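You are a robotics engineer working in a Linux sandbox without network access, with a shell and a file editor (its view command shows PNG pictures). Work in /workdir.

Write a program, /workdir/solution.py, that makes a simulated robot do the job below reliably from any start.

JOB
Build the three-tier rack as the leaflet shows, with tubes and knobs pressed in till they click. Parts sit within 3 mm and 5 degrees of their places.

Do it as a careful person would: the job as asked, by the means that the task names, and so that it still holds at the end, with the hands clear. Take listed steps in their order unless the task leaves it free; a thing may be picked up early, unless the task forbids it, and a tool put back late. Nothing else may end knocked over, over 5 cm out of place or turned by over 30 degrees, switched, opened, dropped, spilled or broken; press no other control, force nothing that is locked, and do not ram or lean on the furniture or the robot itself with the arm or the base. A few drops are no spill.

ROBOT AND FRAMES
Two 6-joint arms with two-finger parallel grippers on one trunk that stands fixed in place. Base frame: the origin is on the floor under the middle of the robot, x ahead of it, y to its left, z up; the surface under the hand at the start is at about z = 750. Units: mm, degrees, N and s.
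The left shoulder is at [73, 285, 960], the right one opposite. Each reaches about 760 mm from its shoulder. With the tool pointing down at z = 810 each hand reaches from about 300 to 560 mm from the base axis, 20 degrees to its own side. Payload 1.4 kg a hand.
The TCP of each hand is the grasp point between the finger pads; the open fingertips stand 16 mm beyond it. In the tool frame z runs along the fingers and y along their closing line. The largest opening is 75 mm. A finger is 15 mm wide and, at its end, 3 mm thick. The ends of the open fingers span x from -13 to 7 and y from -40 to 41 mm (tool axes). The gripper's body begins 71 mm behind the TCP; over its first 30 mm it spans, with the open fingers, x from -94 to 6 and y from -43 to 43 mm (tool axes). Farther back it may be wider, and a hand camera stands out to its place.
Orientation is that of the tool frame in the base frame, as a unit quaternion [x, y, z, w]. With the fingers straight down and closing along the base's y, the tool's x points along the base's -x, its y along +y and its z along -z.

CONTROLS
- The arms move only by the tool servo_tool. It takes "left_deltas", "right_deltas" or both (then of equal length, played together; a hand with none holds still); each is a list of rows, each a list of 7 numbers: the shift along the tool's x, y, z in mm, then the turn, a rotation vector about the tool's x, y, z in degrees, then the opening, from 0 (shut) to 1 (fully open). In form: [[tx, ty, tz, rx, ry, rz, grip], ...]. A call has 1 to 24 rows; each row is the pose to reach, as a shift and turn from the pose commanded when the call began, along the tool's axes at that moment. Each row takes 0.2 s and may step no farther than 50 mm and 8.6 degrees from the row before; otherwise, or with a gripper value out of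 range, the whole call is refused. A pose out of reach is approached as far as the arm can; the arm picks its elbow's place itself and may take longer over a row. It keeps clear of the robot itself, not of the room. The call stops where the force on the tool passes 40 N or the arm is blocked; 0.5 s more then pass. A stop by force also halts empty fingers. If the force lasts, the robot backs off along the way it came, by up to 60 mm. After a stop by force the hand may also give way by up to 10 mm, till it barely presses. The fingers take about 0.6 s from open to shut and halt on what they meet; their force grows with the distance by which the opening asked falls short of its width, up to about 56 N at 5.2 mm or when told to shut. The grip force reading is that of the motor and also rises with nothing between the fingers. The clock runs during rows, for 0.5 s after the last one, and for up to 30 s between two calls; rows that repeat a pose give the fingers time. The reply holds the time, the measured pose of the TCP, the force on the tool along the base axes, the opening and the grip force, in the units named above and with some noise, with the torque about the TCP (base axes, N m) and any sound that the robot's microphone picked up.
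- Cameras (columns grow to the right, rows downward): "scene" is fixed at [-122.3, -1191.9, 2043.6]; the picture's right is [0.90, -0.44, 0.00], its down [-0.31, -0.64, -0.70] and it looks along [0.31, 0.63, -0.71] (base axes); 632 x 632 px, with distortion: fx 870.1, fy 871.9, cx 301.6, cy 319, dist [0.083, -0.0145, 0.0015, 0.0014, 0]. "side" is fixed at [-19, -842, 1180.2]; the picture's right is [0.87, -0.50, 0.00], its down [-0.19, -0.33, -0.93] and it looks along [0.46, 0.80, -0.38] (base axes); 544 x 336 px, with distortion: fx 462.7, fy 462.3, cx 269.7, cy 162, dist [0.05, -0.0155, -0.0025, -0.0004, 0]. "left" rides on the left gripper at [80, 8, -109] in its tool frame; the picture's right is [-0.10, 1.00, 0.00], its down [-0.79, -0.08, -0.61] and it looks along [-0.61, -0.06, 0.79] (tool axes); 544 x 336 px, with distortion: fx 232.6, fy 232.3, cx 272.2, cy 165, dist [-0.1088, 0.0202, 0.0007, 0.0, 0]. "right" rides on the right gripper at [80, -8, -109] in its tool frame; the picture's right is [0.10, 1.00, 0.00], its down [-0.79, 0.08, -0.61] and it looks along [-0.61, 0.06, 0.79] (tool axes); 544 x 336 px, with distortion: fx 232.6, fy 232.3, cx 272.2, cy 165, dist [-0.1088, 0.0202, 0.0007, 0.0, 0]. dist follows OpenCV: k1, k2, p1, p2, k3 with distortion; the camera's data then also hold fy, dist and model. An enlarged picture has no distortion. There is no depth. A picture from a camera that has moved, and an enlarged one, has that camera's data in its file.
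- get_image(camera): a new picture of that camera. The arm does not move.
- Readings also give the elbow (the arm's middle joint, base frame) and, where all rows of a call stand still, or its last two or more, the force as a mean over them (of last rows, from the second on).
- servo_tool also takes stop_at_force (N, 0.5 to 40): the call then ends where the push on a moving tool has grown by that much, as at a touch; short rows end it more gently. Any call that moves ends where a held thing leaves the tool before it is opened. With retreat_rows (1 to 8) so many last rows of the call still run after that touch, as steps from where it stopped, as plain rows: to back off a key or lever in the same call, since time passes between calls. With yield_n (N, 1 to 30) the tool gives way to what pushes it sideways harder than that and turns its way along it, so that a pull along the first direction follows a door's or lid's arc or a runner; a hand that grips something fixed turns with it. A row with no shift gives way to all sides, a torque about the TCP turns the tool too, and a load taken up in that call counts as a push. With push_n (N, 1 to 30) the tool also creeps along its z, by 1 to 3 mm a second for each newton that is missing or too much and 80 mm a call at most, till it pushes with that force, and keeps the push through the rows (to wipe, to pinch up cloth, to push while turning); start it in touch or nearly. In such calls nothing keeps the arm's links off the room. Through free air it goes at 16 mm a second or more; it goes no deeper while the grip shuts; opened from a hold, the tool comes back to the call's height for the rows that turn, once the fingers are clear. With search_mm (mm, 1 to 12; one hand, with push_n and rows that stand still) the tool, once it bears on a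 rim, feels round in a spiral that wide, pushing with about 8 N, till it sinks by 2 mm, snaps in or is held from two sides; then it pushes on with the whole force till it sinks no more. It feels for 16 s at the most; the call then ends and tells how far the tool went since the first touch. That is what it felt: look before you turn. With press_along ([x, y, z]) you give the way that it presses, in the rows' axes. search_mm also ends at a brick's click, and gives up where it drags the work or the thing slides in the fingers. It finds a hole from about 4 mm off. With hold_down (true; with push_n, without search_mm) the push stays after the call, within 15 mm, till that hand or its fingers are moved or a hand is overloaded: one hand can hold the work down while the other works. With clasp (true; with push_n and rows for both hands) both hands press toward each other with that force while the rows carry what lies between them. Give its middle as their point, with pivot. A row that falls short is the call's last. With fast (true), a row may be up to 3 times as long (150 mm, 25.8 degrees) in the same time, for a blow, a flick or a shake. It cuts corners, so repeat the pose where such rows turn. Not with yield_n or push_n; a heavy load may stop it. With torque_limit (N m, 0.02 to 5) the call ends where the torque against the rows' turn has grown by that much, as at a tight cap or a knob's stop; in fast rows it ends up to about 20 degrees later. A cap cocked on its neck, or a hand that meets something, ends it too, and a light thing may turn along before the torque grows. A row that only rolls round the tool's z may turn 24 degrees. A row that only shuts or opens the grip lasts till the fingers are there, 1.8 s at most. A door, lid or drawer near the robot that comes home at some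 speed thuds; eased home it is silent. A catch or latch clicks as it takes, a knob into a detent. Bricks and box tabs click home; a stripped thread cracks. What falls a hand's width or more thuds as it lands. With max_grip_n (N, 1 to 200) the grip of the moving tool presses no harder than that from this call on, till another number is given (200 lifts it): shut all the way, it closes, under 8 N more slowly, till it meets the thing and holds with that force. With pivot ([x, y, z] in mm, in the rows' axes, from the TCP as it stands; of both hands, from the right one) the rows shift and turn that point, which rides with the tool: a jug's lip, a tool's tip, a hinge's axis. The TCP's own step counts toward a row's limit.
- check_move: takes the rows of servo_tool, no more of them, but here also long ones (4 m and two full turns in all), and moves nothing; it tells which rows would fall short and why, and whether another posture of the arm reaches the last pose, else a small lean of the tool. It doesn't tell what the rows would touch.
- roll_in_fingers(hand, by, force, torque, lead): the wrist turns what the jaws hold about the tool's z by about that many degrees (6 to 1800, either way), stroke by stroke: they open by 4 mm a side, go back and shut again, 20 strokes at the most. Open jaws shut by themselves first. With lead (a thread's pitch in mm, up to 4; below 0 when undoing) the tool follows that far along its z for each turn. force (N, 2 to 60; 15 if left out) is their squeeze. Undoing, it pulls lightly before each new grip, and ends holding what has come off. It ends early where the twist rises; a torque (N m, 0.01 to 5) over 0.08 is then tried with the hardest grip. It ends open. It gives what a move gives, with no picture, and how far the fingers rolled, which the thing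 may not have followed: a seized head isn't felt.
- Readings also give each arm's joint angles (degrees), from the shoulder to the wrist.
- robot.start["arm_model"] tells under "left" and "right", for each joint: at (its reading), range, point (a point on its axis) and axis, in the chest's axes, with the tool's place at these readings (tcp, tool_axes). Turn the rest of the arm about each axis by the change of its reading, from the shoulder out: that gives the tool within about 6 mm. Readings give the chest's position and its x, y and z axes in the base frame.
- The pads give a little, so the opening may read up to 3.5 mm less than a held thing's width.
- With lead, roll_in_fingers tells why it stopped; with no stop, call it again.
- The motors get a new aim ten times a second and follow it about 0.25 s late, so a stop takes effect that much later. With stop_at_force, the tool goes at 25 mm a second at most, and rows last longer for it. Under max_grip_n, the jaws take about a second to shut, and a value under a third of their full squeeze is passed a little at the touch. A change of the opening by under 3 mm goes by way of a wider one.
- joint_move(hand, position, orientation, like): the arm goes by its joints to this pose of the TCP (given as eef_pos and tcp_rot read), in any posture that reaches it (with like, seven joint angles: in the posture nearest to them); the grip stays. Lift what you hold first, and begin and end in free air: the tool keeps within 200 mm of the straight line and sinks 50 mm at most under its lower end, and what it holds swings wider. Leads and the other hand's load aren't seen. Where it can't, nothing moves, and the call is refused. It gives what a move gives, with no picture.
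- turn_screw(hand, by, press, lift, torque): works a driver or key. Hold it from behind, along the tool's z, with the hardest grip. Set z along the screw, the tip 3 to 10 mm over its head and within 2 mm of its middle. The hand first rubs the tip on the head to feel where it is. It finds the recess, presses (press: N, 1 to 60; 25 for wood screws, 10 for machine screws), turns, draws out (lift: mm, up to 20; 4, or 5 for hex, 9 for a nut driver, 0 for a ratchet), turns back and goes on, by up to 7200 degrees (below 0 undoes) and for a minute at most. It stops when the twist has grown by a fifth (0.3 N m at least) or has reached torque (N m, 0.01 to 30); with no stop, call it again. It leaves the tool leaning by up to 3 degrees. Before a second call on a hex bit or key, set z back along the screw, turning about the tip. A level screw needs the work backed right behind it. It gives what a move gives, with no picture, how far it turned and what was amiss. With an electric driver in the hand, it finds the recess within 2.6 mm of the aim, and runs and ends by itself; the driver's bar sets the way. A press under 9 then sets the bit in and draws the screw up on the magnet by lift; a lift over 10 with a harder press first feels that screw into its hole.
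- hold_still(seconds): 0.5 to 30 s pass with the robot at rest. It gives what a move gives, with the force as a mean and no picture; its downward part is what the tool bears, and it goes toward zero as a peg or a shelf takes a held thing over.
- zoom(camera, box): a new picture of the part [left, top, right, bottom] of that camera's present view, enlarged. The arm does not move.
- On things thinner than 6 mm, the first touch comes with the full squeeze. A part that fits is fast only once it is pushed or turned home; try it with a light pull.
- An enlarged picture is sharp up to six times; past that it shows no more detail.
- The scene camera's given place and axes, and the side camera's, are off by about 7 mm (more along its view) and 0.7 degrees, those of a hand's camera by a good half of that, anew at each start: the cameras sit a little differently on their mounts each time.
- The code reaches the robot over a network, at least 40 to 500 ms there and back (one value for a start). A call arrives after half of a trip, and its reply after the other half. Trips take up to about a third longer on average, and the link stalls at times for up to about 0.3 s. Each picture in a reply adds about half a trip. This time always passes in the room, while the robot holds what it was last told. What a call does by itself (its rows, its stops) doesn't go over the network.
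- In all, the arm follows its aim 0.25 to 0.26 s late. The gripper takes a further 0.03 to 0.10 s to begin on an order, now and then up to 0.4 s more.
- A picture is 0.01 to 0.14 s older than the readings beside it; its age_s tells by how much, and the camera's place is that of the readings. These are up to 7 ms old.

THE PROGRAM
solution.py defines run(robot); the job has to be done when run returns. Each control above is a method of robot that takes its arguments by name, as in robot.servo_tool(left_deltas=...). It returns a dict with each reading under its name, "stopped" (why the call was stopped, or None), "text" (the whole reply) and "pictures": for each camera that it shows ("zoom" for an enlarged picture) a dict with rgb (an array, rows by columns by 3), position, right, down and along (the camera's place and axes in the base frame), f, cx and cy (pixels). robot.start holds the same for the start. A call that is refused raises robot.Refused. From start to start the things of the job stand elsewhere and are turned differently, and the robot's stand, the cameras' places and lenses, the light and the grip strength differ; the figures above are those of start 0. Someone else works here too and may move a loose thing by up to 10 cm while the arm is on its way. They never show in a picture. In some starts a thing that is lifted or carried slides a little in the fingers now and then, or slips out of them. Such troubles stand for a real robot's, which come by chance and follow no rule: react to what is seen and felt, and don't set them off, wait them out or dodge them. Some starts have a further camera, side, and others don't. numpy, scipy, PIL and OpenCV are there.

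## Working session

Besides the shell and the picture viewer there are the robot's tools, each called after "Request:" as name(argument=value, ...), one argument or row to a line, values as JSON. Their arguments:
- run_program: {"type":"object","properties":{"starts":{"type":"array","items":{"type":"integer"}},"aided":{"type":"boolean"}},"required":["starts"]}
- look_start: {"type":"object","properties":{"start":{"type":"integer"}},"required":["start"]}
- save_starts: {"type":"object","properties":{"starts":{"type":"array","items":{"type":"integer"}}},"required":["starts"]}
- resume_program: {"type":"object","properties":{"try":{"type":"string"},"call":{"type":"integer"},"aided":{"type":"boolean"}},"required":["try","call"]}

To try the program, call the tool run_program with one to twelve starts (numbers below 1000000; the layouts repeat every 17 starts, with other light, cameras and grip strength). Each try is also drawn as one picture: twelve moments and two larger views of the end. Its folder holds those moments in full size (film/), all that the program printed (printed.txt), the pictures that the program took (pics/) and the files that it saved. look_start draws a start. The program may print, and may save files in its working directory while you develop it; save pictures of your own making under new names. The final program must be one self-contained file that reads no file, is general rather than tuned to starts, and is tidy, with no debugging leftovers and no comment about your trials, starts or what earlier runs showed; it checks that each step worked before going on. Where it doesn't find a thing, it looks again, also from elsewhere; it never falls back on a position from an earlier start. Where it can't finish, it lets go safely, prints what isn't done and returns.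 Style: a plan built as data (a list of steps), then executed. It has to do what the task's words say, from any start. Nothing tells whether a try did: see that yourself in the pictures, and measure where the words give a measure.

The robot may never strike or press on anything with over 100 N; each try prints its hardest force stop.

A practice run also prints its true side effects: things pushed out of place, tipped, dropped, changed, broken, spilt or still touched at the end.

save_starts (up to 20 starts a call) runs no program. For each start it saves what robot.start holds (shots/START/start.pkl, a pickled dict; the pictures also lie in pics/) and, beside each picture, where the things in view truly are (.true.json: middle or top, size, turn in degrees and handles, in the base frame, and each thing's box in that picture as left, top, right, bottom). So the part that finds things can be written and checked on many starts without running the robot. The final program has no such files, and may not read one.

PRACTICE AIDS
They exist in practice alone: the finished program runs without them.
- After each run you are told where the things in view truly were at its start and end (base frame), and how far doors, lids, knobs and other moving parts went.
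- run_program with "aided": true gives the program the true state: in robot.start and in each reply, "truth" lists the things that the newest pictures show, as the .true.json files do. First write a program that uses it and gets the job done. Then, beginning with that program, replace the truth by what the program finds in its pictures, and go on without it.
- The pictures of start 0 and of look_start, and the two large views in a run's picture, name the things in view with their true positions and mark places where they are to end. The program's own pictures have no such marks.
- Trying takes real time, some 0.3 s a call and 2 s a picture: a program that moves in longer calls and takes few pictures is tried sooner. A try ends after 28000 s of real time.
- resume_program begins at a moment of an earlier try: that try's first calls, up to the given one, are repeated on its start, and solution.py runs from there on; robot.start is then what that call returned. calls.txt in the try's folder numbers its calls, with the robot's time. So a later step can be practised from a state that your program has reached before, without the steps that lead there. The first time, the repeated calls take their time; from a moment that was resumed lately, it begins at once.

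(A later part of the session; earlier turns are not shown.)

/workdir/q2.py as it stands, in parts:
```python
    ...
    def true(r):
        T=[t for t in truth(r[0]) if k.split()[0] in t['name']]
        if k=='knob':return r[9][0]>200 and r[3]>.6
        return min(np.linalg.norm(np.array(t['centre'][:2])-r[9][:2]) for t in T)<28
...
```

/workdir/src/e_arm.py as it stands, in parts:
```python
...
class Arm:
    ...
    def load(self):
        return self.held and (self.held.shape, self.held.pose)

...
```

```bash
cd /workdir && cat src/h_plan.py src/i_fitting.py
```

```text
# ---------------------------------------------------------------- choosing grasps, places and viewpoints

HOVER = 65.0        # height from which a part is measured, and to which it is lifted
APPROACH = 25.0     # gap at which a part arrives over its seat

Option = namedtuple("Option", "cost part arm grasp goal")


class Goal(namedtuple("Goal", "pose tray")):
    """Where a part is to go: a pose in the frame of a tray, or on the bare table if there is no tray."""

    def world(self):
        return self.tray.world() @ self.pose if self.tray else self.pose

    def over(self, kind, gap, aside=0.0):
        """The pose of a part whose entry points are this far over their place."""
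        return self.world() @ move(-aside, 0, kind.depth + gap)


def excess(value, limit, unit):
    return (np.maximum(value - limit, 0) / unit) ** 2


def cheapest(choices, surcharge):
    """The best of (cost, ...) choices once a surcharge is added, which is only worked out for the promising ones."""
    best = (math.inf,)
    for cost, *rest in sorted(choices, key=lambda choice: choice[0]):
        if cost >= best[0]:
            break
        cost += surcharge(*rest)
        if cost < best[0]:
            best = (cost, *rest)
    return best if best[0] < math.inf else None


def remembered(function):
    """Spare a function of (arm, tool pose, numbers) from working the same case twice."""
    results = {}

    def recall(arm, tool, *numbers):
        key = (arm, np.rint(tool * 50).astype(int).tobytes(), numbers)
        if key not in results:
            results[key] = function(arm, tool, *numbers)
        return results[key]
    return recall


class Planner:
    """Weighs the ways to move one part by how strained the arm is and how crowded the hand."""

    def __init__(self, part, cloud):
        self.part, self.room = part, Room(cloud, TABLE + 8, leaflet=750)
        self.effort, self.crowding = remembered(self.effort), remembered(self.crowding)

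    def effort(self, arm, tool, rise):
        low = strain(arm.reach(tool))
        return low if low == math.inf else max(low, strain(arm.reach(move(z=rise) @ tool))) + excess(tool[0, 3], 600, 60)

    def crowding(self, arm, tool, rise, opening):
        gap = math.inf
        for height in (0, rise / 3, rise):
            gap = min(gap, self.room.clearance(arm, arm.reach(move(z=height) @ tool), opening))
            if gap < 1.5:
                return math.inf
        return excess(14, gap, 5)

    def best(self, arms, grasps, start, goals):
        """The best option from a start (None if the part is in hand) to one of the goals, or None."""
        ends = [(goal, goal.world(), self.part.kind.depth + APPROACH if goal.tray else HOVER) for goal in goals]
        choices = []
        for arm, grasp in itertools.product(arms, grasps):
            cost = grasp.cost + 1.5 * sum(np.allclose(grasp.pose[:3, 1], axis) for axis in self.part.failed_grasps)
            cost += 0 if start is None else self.effort(arm, start @ grasp.pose, HOVER)
            if cost < math.inf:
                choices += [(cost + self.effort(arm, pose @ grasp.pose, rise), arm, grasp, goal, pose, rise)
                            for goal, pose, rise in ends]

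        def surcharge(arm, grasp, _, pose, rise):
            cost = 0 if start is None else self.crowding(arm, start @ grasp.pose, HOVER, grasp.opening)
            return cost if cost == math.inf else cost + self.crowding(arm, pose @ grasp.pose, rise, grasp.opening)

        best = cheapest(choices, surcharge)
        return best and Option(best[0], self.part, *best[1:4])


def rack_cloud(site):
    """Points all over the rack as it will stand."""
    trays = [apply(site @ move(z=tier * TIER), tray.shape.cloud) for tier, tray in enumerate(TRAYS)]
    pegs = [apply(site @ move(z=tier * TIER) @ seat, kind.shape.cloud)
            for tier, kind in enumerate((TUBE, TUBE, KNOB)) for seat in kind.seats]
    return np.vstack(trays + pegs)


def choose_site(bench, tray):
    """The place for the green tray: on bare table, within reach of both hands and away from the other parts."""
    sites = [move(*place) @ rz(yaw) for place in grid((250, 441), (-150, 221), 10, TABLE + GREEN.stand)
             for yaw in range(0, 180, 15)]
    sites = np.array([tray.world()] + sites)
    posts, outline = (np.einsum("sij,pj->spi", sites, np.c_[points, np.zeros(len(points)), np.ones(len(points))])
                      for points in (POSTS, list(itertools.product(np.linspace(-90, 90, 9), (-48, 0, 48)))))
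    bare = bench.bare_around(outline).min(1)
    cost = excess(28, bare, 8) + 50 * (bare < 14) + 1.0 * (np.arange(len(sites)) > 0)
    for arm, unit in zip(bench.arms, (50, 28)):
        cost += excess(norm(posts[..., :2] - arm_base(arm.side)[:2]).max(1), 460, unit)
    for part in bench.parts:
        if part is not tray:
            rays = apply(part.world(), part.shape.corners[::max(1, len(part.shape.corners) // 30)]) - sites[:, None, :3, 3]
            local = np.einsum("spi,sij->spj", rays, sites[:, :3, :2])
            gap = norm(np.maximum(np.abs(local) - [97, 55], 0)).min(1)
            cost += np.minimum(excess(60, gap, 25), 1.5) if part.kind in (CUP, KNOB) else excess(70, gap, 22)
    return sites[cost.argmin()]


def free_places(bench, part, cloud):
    """Places on the bare table with room for a part, well apart from each other, the roomiest first."""
    places = grid((230, 621), (-450, 600), 15, TABLE)
    size = norm(part.shape.corners[:, :2] - part.shape.middle[:2]).max()
    places = places[bench.bare_around(places) > size + 8]
    gaps = KDTree(cloud[:, :2]).query(places[:, :2])[0] - size
    chosen = []
    for i in np.argsort(-np.minimum(gaps, 90) + np.abs(places[:, 0] - 400) / 10):
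        if gaps[i] > 20 and all(norm(places[i] - place) > 45 for place in chosen):
            chosen.append(places[i])
    return chosen


def viewpoint(bench, watcher, worker, postures, points, screens):
    """A posture from which the watcher sees these points across the worker's own line of sight, or None."""
    target, eye = points.mean(0), (worker.hand.pose @ worker.mount)[:3, 3]
    heading = bearing(target - arm_base(watcher.side))
    room = bench.room()
    room.bystander = np.vstack([spheres for q in postures for spheres in arm_spheres(worker.side, q)])
    screens = screens + worker.solids()
    choices = []
    for turn, lean, aside, over in itertools.product(range(-80, 81, 20), range(-14, 59, 12), (0, -20, 20, -38, 38), (20, 6)):
        axes, sight = pointing(heading + turn, lean), (watcher.mount @ rx(over) @ ry(aside))[:3, 2]
        ray = apply(axes, sight)
        across = angle_between(ray * [1, 1, 0], (target - eye) * [1, 1, 0])
        cost = ((across - 90) / 35) ** 2 + abs(aside) / 50 + ((angle_between(ray, -UP) - 52) / 16) ** 2 + (20 - over) / 30
        for distance in (220, 260, 300, 350, 410):
            q = watcher.reach(move(*(target - apply(axes, watcher.mount[:3, 3] + distance * sight))) @ axes)
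            if strain(q) < 5:
                choices.append((cost + 0.5 * strain(q) + distance / 80 + norm(q - watcher.aim) / 150, q))

    def surcharge(q):
        if room.clearance(watcher, q, watcher.opening) < 25:
            return math.inf
        tool = watcher.pose_at(q)
        own = [(solid, tool @ pose) for solid, pose in gripper_solids(watcher.opening)[:5]]
        unseen = ~watcher.lens.covers(watcher.lens.pixels(apply(inv(tool @ watcher.mount), points)), 12)
        return 8 * (unseen | hidden(points, (tool @ watcher.mount)[:3, 3], screens + own, -3)).mean()

    best = cheapest(choices, surcharge)


# ---------------------------------------------------------------- putting a part into its seat

PRESS_FORCES = (7, 11, 15, 19, 24, 29)
DITHER = [(0, 0), (0, 0), (-0.6, 0), (0.6, 0), (0, 0.6), (0, -0.6)]


class Fitting:
    """One go at seating the part in an arm's hand, with the other hand's camera watching from the side if it can."""

    def __init__(self, bench, arm, goal):
        self.bench, self.arm, self.goal = bench, arm, goal
        self.part, self.kind = arm.held, arm.held.kind
        self.eyes, self.aim = [arm], np.zeros(2)

    def tool(self, gap, aside=0.0):
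        """The tool's pose that has the entry points this far over where they are aimed."""
        return self.goal.over(self.kind, gap, aside) @ move(*self.aim) @ inv(self.part.pose)

    def watch(self):
        """Measure the part against its seat. Gives how far each entry point is from where it has to end."""
        bench, part, kind, tray = self.bench, self.part, self.kind, self.goal.tray
        pegs = [p for p in bench.parts if p.parent is tray and p.kind is TUBE and kind in TRAYS]
        around = apply(self.goal.world(), kind.entry[:, None] + box(*[(-28, 28)] * 3)).reshape(-1, 3)
        views = [bench.view(arm, np.vstack([part.corners(10), around])) for arm in self.eyes]
        if not bench.fit(views, [part], pegs or [tray], helpers=[tray] * bool(pegs)):
            raise Trouble(f"the {kind.name} and its seat are not both to be seen")
        for arm in self.eyes:
            arm.trust_look()
        return apply(inv(self.goal.world()) @ part.world(), kind.entry) - kind.entry

    def arrive(self):
        bench, arm, kind, watcher = self.bench, self.arm, self.kind, self.bench.other(self.arm)
        arm.forget_look()
        bench.travel(arm, arm.joints(self.tool(APPROACH, 1.8 * kind.aside)))
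        arm.check_hold()
        points = np.vstack([apply(self.goal.over(kind, gap), kind.entry) for gap in (0, 6, 14, 25)])
        screens = solids_of(p for p in bench.parts if p not in (self.part, self.goal.tray) and not (kind in TRAYS and p.seat))
        watcher.forget_look()
        place = viewpoint(bench, watcher, arm, [arm.q, arm.joints(self.tool(-kind.depth))], points, screens)
        if place is None:
            bench.park(watcher)
        else:
            bench.travel(watcher, place)
            self.eyes = bench.arms
        self.watch()

    def line_up(self):
        """Bring the entry points just over their place, correcting by sight."""
        kind = self.kind
        for tries in range(5):
            self.arm.run_up(self.tool(4, kind.aside))
            error = self.watch()[:, :2] + [kind.aside, 0] - self.aim
            if (np.abs(error) < (0.8 + 0.15 * tries) * kind.leeway).all():
                break
        if kind.aside:
            self.arm.slide(self.tool(4, -2), pace=4)

    def enter(self):
        """Lower it gently. Where it rests on an edge instead, aim the other way next time."""
        for dither in DITHER:
            self.aim = np.clip(self.aim + dither, -2, 2)
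            self.line_up()
            self.arm.heard = False
            self.arm.slide(self.tool(-7), pace=3)
            error = self.watch()
            if error[:, 2].max() < self.kind.depth - 2.5:
                return
            self.aim -= 0.6 * error[:, :2].mean(0)
            self.arm.slide(self.tool(6), pace=5)
        raise Trouble(f"the {self.kind.name} does not go in")

    def press_home(self):
        arm, kind = self.arm, self.kind
        arm.slide(self.tool(-kind.depth), pace=4)
        for force in PRESS_FORCES:
            if arm.heard or (self.tool(-kind.depth) - arm.hand.pose)[2, 3] > 4:
                break
            arm.push(-force * self.goal.world()[:3, 2], apply(self.part.world(), kind.entry[0]))
        arm.relax()
        if not arm.heard:
            raise Trouble(f"the {kind.name} did not click")

    def lower_home(self):
        for _ in range(3):
            self.arm.slide(self.tool(-self.kind.depth - 2), pace=4)
            height = self.watch()[:, 2].max()
            if height < 1.5:
                return
        if height > 5:
            raise Trouble(f"the {self.kind.name} does not go all the way in")

    def verify(self):
        """Measure the part once it has been let go. If it is not in its place it counts as loose."""
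        part = self.part
        part.set_seated(self.goal)
        part.cov = spread(1.5, 1.5, 1.5, 1.5, 1.5, 1.5)
        try:
            self.watch()
            change = offset(part.pose, self.goal.pose)
            if not part.kind.clicks and (norm(change[:3]) > 2.5 or norm(change[3:]) > 4.5):
                raise Trouble(f"the {part.kind.name} does not sit in its place")
        except Trouble:
            if not part.kind.clicks:
                part.set_loose(part.world())
                raise

    def run(self):
        self.arrive()
        self.enter()
        (self.press_home if self.kind.clicks else self.lower_home)()
        self.arm.let_go()
        self.arm.rise(45)
        self.verify()
```

```bash
cd /workdir && cat src/j_job.py src/z_dev.py; cat build.sh ed.py fu.py
```

```text
# ---------------------------------------------------------------- handling the parts

ATTEMPTS = 8


class Builder(Bench):
    def __init__(self, robot):
        super().__init__(robot)
        self.site, self.trays = None, []

    def loose(self, kind):
        return [part for part in self.parts if part.kind is kind and part.seat is None and part.parent is None]

    def holder(self):
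        return next((arm for arm in self.arms if arm.held), None)

    # ---- deciding

    def seats(self, step):
        """For each free seat of this step the goals that fill it; the farthest from the right arm comes first."""
        if step.kind is GREEN:
            return [[Goal(self.site @ twin, None) for twin in GREEN.twins()]]
        tray = self.trays[step.tier]
        taken = [part.pose[:3, 3] for part in self.parts if part.parent is tray]
        free = [seat for seat in step.kind.seats if all(norm(seat[:3, 3] - place) > 10 for place in taken)]
        free.sort(key=lambda seat: -norm((tray.world() @ seat)[:2, 3] - arm_base(-1)[:2]))
        return [[Goal(seat @ twin, tray) for twin in step.kind.twins()] for seat in free]

    def choose(self, kind, seats):
        """The part and grasp with which to fill a seat, or else with which to put a part where it is handier."""
        if not self.loose(kind):
            self.search([kind])
        if not self.loose(kind):
            raise Trouble(f"no {kind.name} is to be seen")
        distance = {part: norm(part.middle() - self.site[:3, 3]) for part in self.loose(kind)}
        planners = [Planner(part, self.room([part]).cloud) for part in sorted(distance, key=distance.get)[:4]]
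        for goals in seats:
            options = [planner.best(self.arms, kind.grasps, planner.part.world(), goals) for planner in planners]
            if any(options):
                return min(filter(None, options), key=lambda option: option.cost + distance[option.part] / 100)
        for planner in planners:
            option = self.detour(planner, self.arms, kind.grasps, planner.part.world(), planner, sum(seats, []))
            if option:
                return option
        raise Trouble(f"there is no way to take a {kind.name} to its place")

    def detour(self, first, arms, grasps, start, second, goals):
        """The best way to a free place on the table from which the second planner can go on to the goals."""
        kind, options = first.part.kind, []
        for place in free_places(self, first.part, np.vstack([first.room.cloud, second.room.cloud])):
            for angle in range(0, kind.period or 1, 30):
                rest = move(*place) @ move(z=kind.stand) @ rz(angle)
                onward = second.best(self.arms, kind.grasps, rest, goals)
                option = onward and first.best(arms, grasps, start, [Goal(rest @ twin, None) for twin in kind.twins()])
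                if option:
                    options.append(option._replace(cost=option.cost + onward.cost))
            if len(options) >= (12 if kind.period else 3):
                break
        return min(options, key=lambda option: option.cost, default=None)

    def onward(self, arm, seats):
        """Where the part in hand can go as it is held."""
        part = arm.held
        planner, grasps = Planner(part, self.room([part]).cloud), [arm.hold()]
        option = next(filter(None, (planner.best([arm], grasps, None, goals) for goals in seats)), None)
        option = option or self.detour(planner, [arm], grasps, None, planner, sum(seats, []))
        if option is None:
            raise Trouble(f"there is nowhere to put the {part.kind.name}")
        return option.goal

    # ---- taking and letting go

    def pick(self, option):
        """Measure the part from above and take it. Says whether it was still where the option assumed."""
        arm, part, grasp = option.arm, option.part, option.grasp

        def tool(height=0.0):
            return move(z=height) @ part.world() @ grasp.pose

        def stayed(expected, shift):
            change = offset(tool(), expected)
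            return norm(change[:3]) < shift and norm(change[3:]) < 7

        expected = tool()
        arm.forget_look()
        self.travel(arm, arm.joints(tool(HOVER)))
        arm.set_grip(grasp.opening)
        if self.locate(arm, part) is not part or not stayed(expected, 12):
            return False
        arm.trust_look()
        expected = tool()
        arm.slide(tool(HOVER - 15), tool())
        arm.settle(1.5)
        if self.fit([self.view(arm, part.corners(12))], [part]) and not stayed(expected, 5):
            arm.rise(HOVER)
            return False
        if not arm.take(part, grasp):
            part.failed_grasps.append(grasp.pose[:3, 1])
            arm.rise(HOVER)
            raise Trouble(f"the fingers did not close on the {part.kind.name}")
        arm.slide(move(z=HOVER) @ arm.hand.pose)
        arm.check_hold()
        self.fit([self.view(arm, part.corners(12))], [part])
        return True

    def set_down(self, arm, goal):
        """Stand the part in hand on the table, and measure it there."""
        part = arm.held

        def tool(height):
            return move(z=height) @ goal.pose @ inv(part.pose)

        arm.forget_look()
        self.travel(arm, arm.joints(tool(HOVER)))
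        arm.check_hold()
        self.fit([self.view(arm, part.corners(12))], [part])
        arm.slide(tool(HOVER - 15), tool(12))
        arm.settle(1.5)
        arm.slide(tool(-4), pace=4)
        arm.let_go()
        arm.rise(HOVER)
        return self.locate(arm, part)

    # ---- the steps

    def attempt(self, action, *arguments):
        """Repeat an action till it reports that it is done, backing off after any trouble."""
        for _ in range(ATTEMPTS):
            try:
                self.back_off()
                if action(*arguments):
                    return
            except Trouble as trouble:
                print("Starting over:", trouble)
        raise Trouble("it failed again and again")

    def back_off(self):
        """Get the hands into free air, and look for whatever has been lost."""
        for arm in self.arms:
            if arm.held and not arm.holds():
                self.lose(arm.held)
                arm.held = None
                arm.set_grip(arm.grasp.opening)
            if self.room([arm.held]).clearance(arm, arm.q, arm.opening, arm.load()) < 8:
                arm.relax()
                arm.rise(55)
        if self.lost and not self.holder():
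            kinds, self.lost = [part.kind for part in self.lost], []
            self.search(kinds)

    def clear_site(self):
        """Move one cup or knob that the rack would cover or shut in. Says whether there was none."""
        rack = rack_cloud(self.site)
        for part in [p for p in self.parts if p.kind in (CUP, KNOB)]:
            cloud = self.room([part]).cloud
            now, later = Planner(part, cloud), Planner(part, np.vstack([rack, self.fixtures]))
            arm = self.holder()
            if arm is None:
                near = KDTree(rack[:, :2]).query(apply(part.world(), part.shape.cloud)[:, :2])[0].min() < 22
                lift = later.best(self.arms, part.kind.grasps, None, [Goal(part.world(), None)])
                if lift and lift.cost < 4 and not near:
                    continue
                way = self.arms, part.kind.grasps, part.world()
            elif arm.held is part:
                way = [arm], [arm.hold()], None
            else:
                continue
            top = Part(CREAM, self.site @ move(z=2 * TIER))
            goals = [Goal(seat @ twin, top) for seat in part.kind.seats[:2] for twin in part.kind.twins()]
            option = self.detour(now, *way, later, goals)
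            if option:
                if arm or self.pick(option):
                    self.set_down(option.arm, option.goal)
                return False
        return True

    def fill_seat(self, step):
        """Take one part one move closer to a seat of this step. Says whether it is now seated."""
        seats, arm = self.seats(step), self.holder()
        if step.kind is GREEN and not arm and self.found_rack():
            return True
        if arm:
            goal = self.onward(arm, seats)
        else:
            option = self.choose(step.kind, seats)
            if not self.pick(option):
                return False
            arm, goal = option.arm, option.goal
        part = arm.held
        if goal.tray is None:
            self.set_down(arm, goal)
            return False
        Fitting(self, arm, goal).run()
        if step.kind in TRAYS:
            self.trays.append(part)
        return True

    def found_rack(self):
        """Make the green tray the foot of the rack if it stands level at the site."""
        for tray in self.loose(GREEN):
            pose = tray.world()
            turn = min(angle_between(pose[:3, 0], sign * self.site[:3, 0]) for sign in (1, -1))
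            if norm(pose[:3, 3] - self.site[:3, 3]) < 14 and turn < 8 and angle_between(pose[:3, 2], UP) < 2:
                tray.seat, tray.drift = Goal(pose, None), RACK_DRIFT
                self.site, self.trays = pose, [tray]
        return bool(self.trays)

    def prepare(self):
        self.calibrate()
        self.survey()
        self.site = choose_site(self, self.loose(GREEN)[0])
        self.attempt(self.clear_site)

    def finish(self):
        for arm in self.arms:
            self.park(arm)


def run(robot):
    builder = Builder(robot)
    builder.prepare()
    for step in PLAN:
        builder.attempt(builder.fill_seat, step)
    builder.finish()
# ================================================================ DEV ONLY
import pickle as _pk, time as _tm, os as _os, traceback as _tb, sys as _sys
np.set_printoptions(precision=1, suppress=True, linewidth=170, sign=' ')
class _D: log=None; n=0; calls=0; t=0; fits=0; truth={}; save=True; pics=[]
def L(*a):
    if _D.log is None:_D.log=open('log.txt','w')
    print(f'[{_D.calls} {_D.t:.0f}s]',*a,file=_D.log,flush=True)
class _Rec:
    def __init__(s,r):s._r=r;s.start=r.start;s.Refused=r.Refused;s._f=open('rec.pkl','wb');s._keep('start',{},r.start)
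    def _keep(s,name,kw,rep):
        _D.t=rep.get('time_s',_D.t);d=dict(rep);d.pop('text',None)
        d['pictures']={k:{**p,'rgb':cv2.imencode('.png',p['rgb'])[1]} for k,p in (rep.get('pictures') or {}).items() if k in('left','right','zoom')}
        _pk.dump((name,kw,d),s._f);s._f.flush()
        for t in rep.get('truth') or []:_D.truth.setdefault(t['name'],[]).append(t)
    def __getattr__(s,name):
        def f(**kw):
            rep=getattr(s._r,name)(**kw);_D.calls+=1;s._keep(name,kw,rep)
            if rep.get('stopped') or rep.get('heard'):L(name,'STOP',rep.get('stopped'),'HEARD',rep.get('heard'))
            return rep
        return f
def draw_fit(f,name):
    ims=[]
    for v in f.views:
        im=(255*(np.clip(v.image[:,:,::-1],0,255)/255)**.6).astype(np.uint8).copy()
        for t in f.traces:
            if t.view is v:
                e=t.rows@f.step;w=t.window(.6);pl,st=t.match(e,w/2)
                for u,ok in zip(t.pixels+t.normals*e[:,None],(abs(pl-e)<w)&(st>.4)):cv2.circle(im,tuple(np.round(u*16).astype(int)),12,(0,255,0) if ok else (0,0,255),-1,cv2.LINE_AA,4)
        ims.append(cv2.resize(im,(544,336)))
    cv2.imwrite(name,np.hstack(ims),[cv2.IMWRITE_JPEG_QUALITY,85])
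_Fit=Fit.__init__
def _fit(s,views,parts,scenery=(),rank=0):
    t=_tm.process_time();_Fit(s,views,parts,scenery,rank);_D.fits+=1
    nm=lambda p:getattr(getattr(p,'kind',None),'name','fingers').split()[0]
    if views[0].lens.distortion is None or nm(parts[0])=='fingers':
        L(f'  fit{_D.fits} r{rank} {_tm.process_time()-t:.2f}s s{s.surprise():.1f}',*[f'{nm(p)} {s.quality(p):.2f}'+str([f"{a:.2f}/{len(t.points)}" for t,a in s.shares.items() if t.part is p]).replace("'","") for p in parts],parts[0].world()[:3,3],f'col {colour_share(views[0],parts[0]):.2f}' if hasattr(parts[0],'kind') else '')
        if _D.save:draw_fit(s,f'f{_D.fits:03d}.jpg')
Fit.__init__=_fit
_sb=Bench.solve_bias
def _solve(s,sights,tray):
    w=_sb(s,sights,tray);L('bias',*[np.r_[a.bias,offset(a.footing@move(*arm_base(a.side)),move(*arm_base(a.side)))[:5]].round(1).tolist() for a in s.arms],w,tray.pose[:3,3]);return w
Bench.solve_bias=_solve
def show_parts(b):
    for p in b.parts:
        T=p.world();L('part',p.kind.name,p.middle(),f'yaw {bearing(T[:3,0]):.1f} tilt {angle_between(T[:3,2],UP):.1f} bottom {p.bottom():.1f}')
def _wrap(cls,name,after=None,before=None):
    f=getattr(cls,name)
    def g(s,*a,**k):
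        if before:before(s,*a,**k)
        r=f(s,*a,**k)
        if after:after(s,r,*a,**k)
        return r
    setattr(cls,name,g)
def _tool(T):
    return f'{T[:3,3]} hd {bearing(-T[:3,0]+T[:3,2]*1e-3):.0f} lean {angle_between(T[:3,2],-UP):.0f}'
def _opt(o):
    return f'{o.part.kind.name} at {o.part.middle()} {o.arm.name} cost {o.cost:.1f} pick {_tool(o.part.world()@o.grasp.pose)} place {_tool(o.goal.world()@o.grasp.pose)} {"seat" if o.goal.tray else "TABLE"}'
_wrap(Builder,'pick',lambda s,r,o:L('picked',r,f'open {o.arm.opening:.1f}','inhand',offset(inv(o.part.pose),o.grasp.pose) if r else ''),lambda s,o:L('PICK',_opt(o)))
_wrap(Fitting,'watch',lambda s,r:L('watch',len(s.eyes),str(r).replace('\n',''),'rot',offset(inv(s.goal.world())@s.part.world(),np.eye(4))[3:],'miss',s.arm.miss()[:3],'inhand',offset(inv(s.part.pose),s.arm.grasp.pose) if s.arm.held else '','aim',s.aim))
_wrap(Arm,'push',lambda s,r,f,p:L('push',f,s.hand.pose[:3,3],s.heard))
_wrap(Arm,'set_grip',lambda s,r,o:L('grip',s.name,o,f'{s.opening:.1f}','miss',s.miss()))
_wrap(Bench,'travel',lambda s,r,a,q:L('travel',a.name,_tool(a.hand.pose),'miss',a.miss()[:3]))
def _surveyed(s,r):
    show_parts(s);L('missing',{k.name:s.missing(k) for k in KINDS if s.missing(k)})
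_wrap(Bench,'survey',_surveyed)
def draw_map(s,name):
    im=cv2.cvtColor((60+np.clip(s.space,0,40)*2+80*(s.space>0)).astype(np.uint8),cv2.COLOR_GRAY2BGR);im=cv2.resize(im,None,fx=3,fy=3,interpolation=0)
    for c,col in [(s.fixtures,(0,120,200)),(rack_cloud(s.site)[::5],(255,0,0))]+[(apply(p.world(),p.shape.cloud),(0,0,255)) for p in s.parts]:
        for u in ((c[:,:2]-[BENCH[0][0],BENCH[1][0]])*3/MAP_CELL+1).astype(int):cv2.circle(im,tuple(u),0,col)
    cv2.imwrite(name,im.transpose(1,0,2)[::-1,::-1])
class _P(_pk.Pickler):
    def persistent_id(s,o):
        if isinstance(o,Kind):return 'K'+o.name
        if isinstance(o,Shape):return 'S'+[k.name for k in KINDS if k.shape is o][0]
        if isinstance(o,_Rec):return 'R'
        if isinstance(o,type) and o.__module__==__name__:return 'C'+o.__name__
class _U(_pk.Unpickler):
    def persistent_load(s,i):
        if i=='R':return s.robot
        if i[0]=='C':return globals()[i[1:]]
        k=[k for k in KINDS if k.name==i[1:]][0];return k if i[0]=='K' else k.shape
def load_state(path,robot=None):
    u=_U(open(path,'rb'));u.robot=robot;return u.load()
def _save(s,n):
    _P(open(f'state_{_D.calls:04d}.pkl','wb')).dump((n,_D.calls,s))
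_attempt=Builder.attempt
def _att(s,action,*a):
    def act(*a):
        _save(s,_D.n);t=_tm.process_time()
        try:return action(*a)
        except Trouble as e:L('TROUBLE',repr(e),'|'.join(f.name for f in _tb.extract_tb(e.__traceback__)[1:] if f.name not in('g','f')));raise
    if not a:draw_map(s,'map.png');L('site',s.site[:3,3],bearing(s.site[:3,0]))
    else:L('======== STEP',_D.n,a[0].kind.name,a[0].tier)
    _attempt(s,act,*a)
    _D.n=_D.n+1 if a else 0
    if _D.n>=_D.stop:raise SystemExit
Builder.attempt=_att
_run=run
def run(robot):
    t=_tm.process_time();R=_Rec(robot);_D.n=-1
    cfg={};exec(open('/workdir/dev.cfg').read(),cfg);_D.stop=cfg.get('stop',99)
    if cfg.get('exp'):
        g=dict(globals());exec(open(cfg['exp']).read(),g);return g['exp'](R)
    if cfg.get('peek'):
        for c in ('left','right'):robot.get_image(camera=c)
        for c,bx in cfg['peek'].items():robot.zoom(camera=c,box=bx)
        return
    try:
        if robot.start['time_s']>0:
            import glob
            best=None
            for path in cfg['resume']:
                st=load_state(path,R)
                d=sum(norm(np.delete(np.array(robot.start[a.name+'_joint angles']),2)-a.reading) for a in st[2].arms) if 'left_joint angles' in robot.start else 0
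                if best is None or d<best[0]:best=(d,st,path)
            _D.n,_D.calls,b=best[1];L('resume',best[2],best[0])
            if _D.n<0:b.attempt(b.clear_site)
            for step in PLAN[_D.n:]:b.attempt(b.fill_seat,step)
            b.finish()
        else:_run(R)
    except SystemExit:pass
    except Exception:L(_tb.format_exc());print(_tb.format_exc()[-400:])
    import resource;print(f'step {_D.n} calls {_D.calls} sim {_D.t:.0f}s cpu {_tm.process_time()-t:.0f}s mem {resource.getrusage(0).ru_maxrss//1024}')
#!/bin/bash
# build.sh [final]
cd /workdir
if [ "$1" = final ]; then cat src/[a-y]_*.py > solution.py; else cat src/*.py > solution.py; fi
python3 -m py_compile solution.py
def sub(path,a,b,count=1):
    path='/workdir/src/'+[f for f in __import__('os').listdir('/workdir/src') if f.startswith(path)][0]
    s=open(path).read(); assert s.count(a)>=1,(path,a); assert count!=1 or s.count(a)==1,('many',path,a); open(path,'w').write(s.replace(a,b,count))
def between(path,a,b,new):
    """replace from the start of a up to (not including) b"""
    path='/workdir/src/'+[f for f in __import__('os').listdir('/workdir/src') if f.startswith(path)][0]
    s=open(path).read(); i=s.index(a); j=s.index(b,i+1) if b else len(s); open(path,'w').write(s[:i]+new+s[j:])
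import sys,glob;sys.path.insert(0,'/workdir')
import solution as S
from solution import *
from fake import *
def views(run,shift):
    b=S.load_state(sorted(glob.glob(f'/workdir/runs/{run}/state_*'))[0])[2];out=[]
    for i,(n,kw,d) in enumerate(load('/workdir/runs/'+run)):
        if n=='get_image' and i>25:
            a=b.arms[kw['camera']=='right'];p=dec(d)['pictures'][a.name]
            q=inverse(a.side,camera_pose(p)@inv(a.nominal_mount))
            out.append((i,a.name,p,inv(shift)@a.footing@forward(a.side,q+a.bias)@a.mount))
    return out
def draw(v,lines,k=1.4):
    i,name,p,C=v;L=Lens(p);im=cv2.resize((255*(p['rgb'][:,:,::-1]/255)**.65).astype(np.uint8),None,fx=k,fy=k)
    for col,l in lines:
        for a,b in zip(l,l[1:]):
            P=apply(inv(C),np.linspace(a,b,30));P=P[P[:,2]>.5*norm(P)]
            for u in L.pixels(P):cv2.circle(im,tuple((u*k).astype(int)),1,col,-1)
    cv2.putText(im,f'{i} {name}',(5,20),0,.6,(0,255,255),2);return im
def boxl(xs,ys,zs,col):
    ring=lambda z:[(xs[0],ys[0],z),(xs[1],ys[0],z),(xs[1],ys[1],z),(xs[0],ys[1],z),(xs[0],ys[0],z)]
    return [(col,ring(z)) for z in zs]+[(col,[(x,y,zs[0]),(x,y,zs[-1])]) for x in xs for y in ys]
if __name__=='__main__':
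    V=views('016_start6',move(0,150));print([(v[0],v[1],v[3][:3,3].round(0).tolist()) for v in V])
    lines=boxl((600,900),(365,585),(750,900,1050),(0,0,255))+[((255,0,0),[(665,-230,750),(665,190,750),(815,190,1050),(815,-230,1050),(665,-230,750)])]
    sel=[V[i] for i in (0,2,3,4,9,10,11,6)]
    ims=[draw(v,lines) for v in sel]
    cv2.imwrite('/workdir/v/m.png',np.vstack([np.hstack(ims[i:i+2]) for i in range(0,len(ims),2)]))
```

```bash
cd /workdir && cat fake.py harvest.py cs.py mont.py | head -120; ls runs | tail -12; grep -n "TROUBLE\|missing\|part knob" runs/016_start8/log.txt runs/016_start6/log.txt
```

```text
"""kinematic stand-in / replay for offline tests"""
import pickle,cv2,numpy as np
def load(run):
    out=[];f=open(run+'/rec.pkl','rb')
    while True:
        try:n,kw,d=pickle.load(f)
        except EOFError:return out
        out.append((n,kw,d))
def dec(d):
    d=dict(d);d['pictures']={k:{**p,'rgb':cv2.imdecode(p['rgb'],-1)} for k,p in d['pictures'].items()};return d
class End(BaseException):pass
class Replay:
    Refused=KeyError
    def __init__(s,run,skip=False):s.rec=load(run);s.start=dec(s.rec[0][2]);s.i=0
    def __getattr__(s,name):
        def f(**kw):
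            s.i+=1
            if s.i>=len(s.rec):raise End('end')
            n,k,d=s.rec[s.i]
            if n!=name:raise End(f'diverged at {s.i}: {name} vs {n}')
            return dec(d)
        return f
"""harvest.py RUN : replay a run with its own solution.py and keep the inputs of every Bench.fit / zoomed discovery"""
import sys,os,importlib.util,pickle,io
os.makedirs('/tmp/w',exist_ok=True);os.chdir('/tmp/w');sys.path.insert(0,'/workdir')
from fake import *
run=sys.argv[1]
sp=importlib.util.spec_from_file_location('solution',f'/workdir/runs/{run}/solution.py');S=importlib.util.module_from_spec(sp);sys.modules['solution']=S;sp.loader.exec_module(S)
S._D.save=False;S._D.stop=99;S._D.n=-1;S._save=lambda *a:None
R=Replay('/workdir/runs/'+run);out=[]
ov=S.View.__init__
def vi(s,pic,*a,**k):ov(s,pic,*a,**k);s.call=R.i
S.View.__init__=vi
of=S.Bench.fit
def fit(b,views,*groups,helpers=()):
    nodes=list(dict.fromkeys([n for p in b.parts for n in p.lineage()]+[a.hand for a in b.arms]));ix=nodes.index
    c=dict(run=run,call=R.i,nodes=[dict(kind=getattr(getattr(n,'kind',None),'name',None),pose=n.pose,cov=n.cov,drift=n.drift,parent=n.parent and ix(n.parent),seat=None if not getattr(n,'seat',None) else n.seat.pose) for n in nodes],
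      views=[dict(call=v.call,hand=ix(v.hand),mount=v.mount,cast=v.cast,arm=[a.hand for a in b.arms].index(v.hand)) for v in views],hands=[(ix(a.hand),a.opening) for a in b.arms],
      groups=[[ix(p) for p in g] for g in groups],helpers=[ix(p) for p in helpers])
    c['ok']=r=of(b,views,*groups,helpers=helpers);c['after']=[n.pose for n in nodes];out.append(c);return r
S.Bench.fit=fit
try:S._run(R)
except BaseException as e:print(run,repr(e),R.i,len(R.rec))
pickle.dump(out,open(f'/workdir/cases/{run}.pkl','wb'));print(len(out))
import sys,os,pickle,functools
os.chdir('/tmp/w');sys.path.insert(0,'/workdir')
import solution as S
from solution import *
from fake import *
S._D.save=False;S.L=lambda *a:None;Fit.__init__=S._Fit
K={k.name:k for k in KINDS}
@functools.lru_cache(2)
def rec(run):return load('/workdir/runs/'+run)
def cases(run):return pickle.load(open(f'/workdir/cases/{run}.pkl','rb'))
def build(c):
    ns=[Part(K[n['kind']],n['pose']) if n['kind'] else Node(n['pose'],None) for n in c['nodes']]
    for o,n in zip(ns,c['nodes']):
        o.cov,o.drift,o.parent=n['cov'],n['drift'],None if n['parent'] is None else ns[n['parent']]
        if n['seat'] is not None:o.seat=Goal(n['seat'],o.parent)
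    b=Bench.__new__(Bench);b.parts=[n for n in ns if isinstance(n,Part)]
    sol=[[(s,ns[h].pose@p) for s,p in gripper_solids(o)] for h,o in c['hands']]
    views=[]
    for v in c['views']:
        pic=list(dec(rec(c['run'])[v['call']][2])['pictures'].values())[0]
        views.append(View(pic,ns[v['hand']],v['mount'],sol[v['arm']][:5]+sol[1-v['arm']],v['cast']));views[-1].rgb=pic['rgb']
    return b,views,[[ns[i] for i in g] for g in c['groups']],[ns[i] for i in c['helpers']],ns
def big(f,name,k=3,crop=None,which=None):
    ims=[]
    for j,v in enumerate(f.views):
        if which is not None and j!=which:continue
        im=cv2.resize((255*(v.rgb[:,:,::-1]/255)**.65).astype(np.uint8),None,fx=k,fy=k,interpolation=cv2.INTER_CUBIC)
        for t in f.traces:
            if t.view is v:
                e=t.rows@f.step;w=t.window(.6);pl,st=t.match(e,w/2)
                for u,ok in zip(t.pixels+t.normals*e[:,None],(abs(pl-e)<w)&(st>.4)):cv2.circle(im,tuple(np.round(((u+.5)*k-.5)*16).astype(int)),20,(0,120,0) if ok else (0,0,255),-1,cv2.LINE_AA,4)
        if crop:im=im[crop[1]*k:crop[3]*k,crop[0]*k:crop[2]*k]
        ims.append(im)
    cv2.imwrite('/workdir/v/'+name,np.vstack(ims))
import sys,cv2,numpy as np,glob,os
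# usage: mont.py out cols width files...
out,cols,w=sys.argv[1],int(sys.argv[2]),int(sys.argv[3]);ims=[]
for f in sys.argv[4:]:
    im=cv2.imread(f);im=cv2.resize(im,(w,round(im.shape[0]*w/im.shape[1])),interpolation=cv2.INTER_AREA)
    g=float(os.environ.get('G',1))
    if g!=1: im=(255*(im/255.)**g).astype(np.uint8)
    cv2.putText(im,os.path.basename(f)[:-4],(4,14),0,.45,(0,255,255),1);ims.append(im)
rows=[]
for i in range(0,len(ims),cols):
    r=ims[i:i+cols];H=max(a.shape[0] for a in r)
    r=[np.pad(a,((0,H-a.shape[0]),(0,0),(0,0))) for a in r];r+=[r[0]*0]*(cols-len(r));rows.append(np.hstack(r))
cv2.imwrite(out,np.vstack(rows))
014_start1
014_start12
014_start2
014_start4
014_start5
015_start2
016_start2
016_start3
016_start4
016_start6
016_start7
016_start8
runs/016_start8/log.txt:182:[169 272s] part knob [312.2 -16.9 761.3] yaw 0.3 tilt 0.9 bottom 745.7
runs/016_start8/log.txt:183:[169 272s] part knob [ 639.7 -262.2  758.2] yaw -0.2 tilt 0.7 bottom 742.6
runs/016_start8/log.txt:184:[169 272s] part knob [ 351.2 -133.9  770.8] yaw 0.0 tilt 0.4 bottom 755.3
runs/016_start8/log.txt:190:[169 272s] missing {'knob': 1}
runs/016_start6/log.txt:120:[108 169s] part knob [ 416.2 -158.6  773.2] yaw -0.1 tilt 0.6 bottom 757.7
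runs/016_start6/log.txt:121:[108 169s] part knob [432.6 -85.1 771. ] yaw 0.0 tilt 0.9 bottom 755.4
runs/016_start6/log.txt:126:[108 169s] part knob [ 472.8 -325.1  767.9] yaw -0.0 tilt 0.1 bottom 752.4
runs/016_start6/log.txt:130:[108 169s] part knob [ 206.4   69.8  769.6] yaw -0.3 tilt 2.4 bottom 753.9
runs/016_start6/log.txt:132:[108 169s] missing {}
runs/016_start6/log.txt:174:[154 273s] TROUBLE Trouble('the knob is not where it was') clear_site|pick|locate
```

```bash
cd /workdir && python3 - <<'E'
import json,glob,numpy as np
for n in range(17):
    T={}
    for f in glob.glob(f'shots/{n}/**/*.true.json',recursive=True):
        d=json.load(open(f))
        L=d if isinstance(d,list) else d.get('things',d)
        if 'scene' in f: T=L
    if n==0: print(json.dumps(T)[:900])
    def P(t): return np.array(t.get('middle') or t.get('top'))
    tubes=np.array([P(t) for t in T if 'tube' in t['name']])
    s=tubes.mean(0)[:2]-[532.5,-350]
    print(n,len(tubes),'shift',s.round(0),*[f"{t['name'].split()[0]}{tuple((P(t)[:2]-s).round(0).astype(int).tolist())}" for t in T if 'tube' not in t['name'] and 'divid' not in t['name']])
E
```

```text
[{"name": "green bottom tray", "centre": [500.0, -53.0, 773.0], "size": [194.0, 110.0, 46.0], "yaw": -179.0, "tilt": 0, "foot_top_z": [750.0, 796.0], "box": [288, 292, 391, 345]}, {"name": "pink middle tray", "centre": [564.0, 156.0, 777.0], "size": [194.0, 110.0, 38.0], "yaw": -84.0, "tilt": 0, "foot_top_z": [758.0, 796.0], "box": [292, 242, 362, 272]}, {"name": "cream top tray", "centre": [400.0, 215.0, 777.0], "size": [194.0, 110.0, 38.0], "yaw": -90.0, "tilt": 0, "foot_top_z": [758.0, 796.0], "box": [227, 247, 282, 283]}, {"name": "hanging cup", "centre": [353.0, 70.0, 774.0], "size": [48.0, 46.0, 48.0], "yaw": -169.0, "tilt": 0, "foot_top_z":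 [750.0, 798.0], "box": [237, 276, 265, 310]}, {"name": "hanging cup", "centre": [313.0, -79.0, 774.0], "size": [48.0, 46.0, 48.0], "yaw": 114.0, "tilt": 0, "foot_top_z": [750.0, 798.0], "box": [248, 328, 278, 365]}, {"name": "tray divider", "ceTraceback (most recent call last):
  File "<stdin>", line 11, in <module>
    ret = umr_sum(arr, axis, dtype, out, keepdims, where=where)
TypeError: unsupported operand type(s) for +: 'NoneType' and 'NoneType'
```

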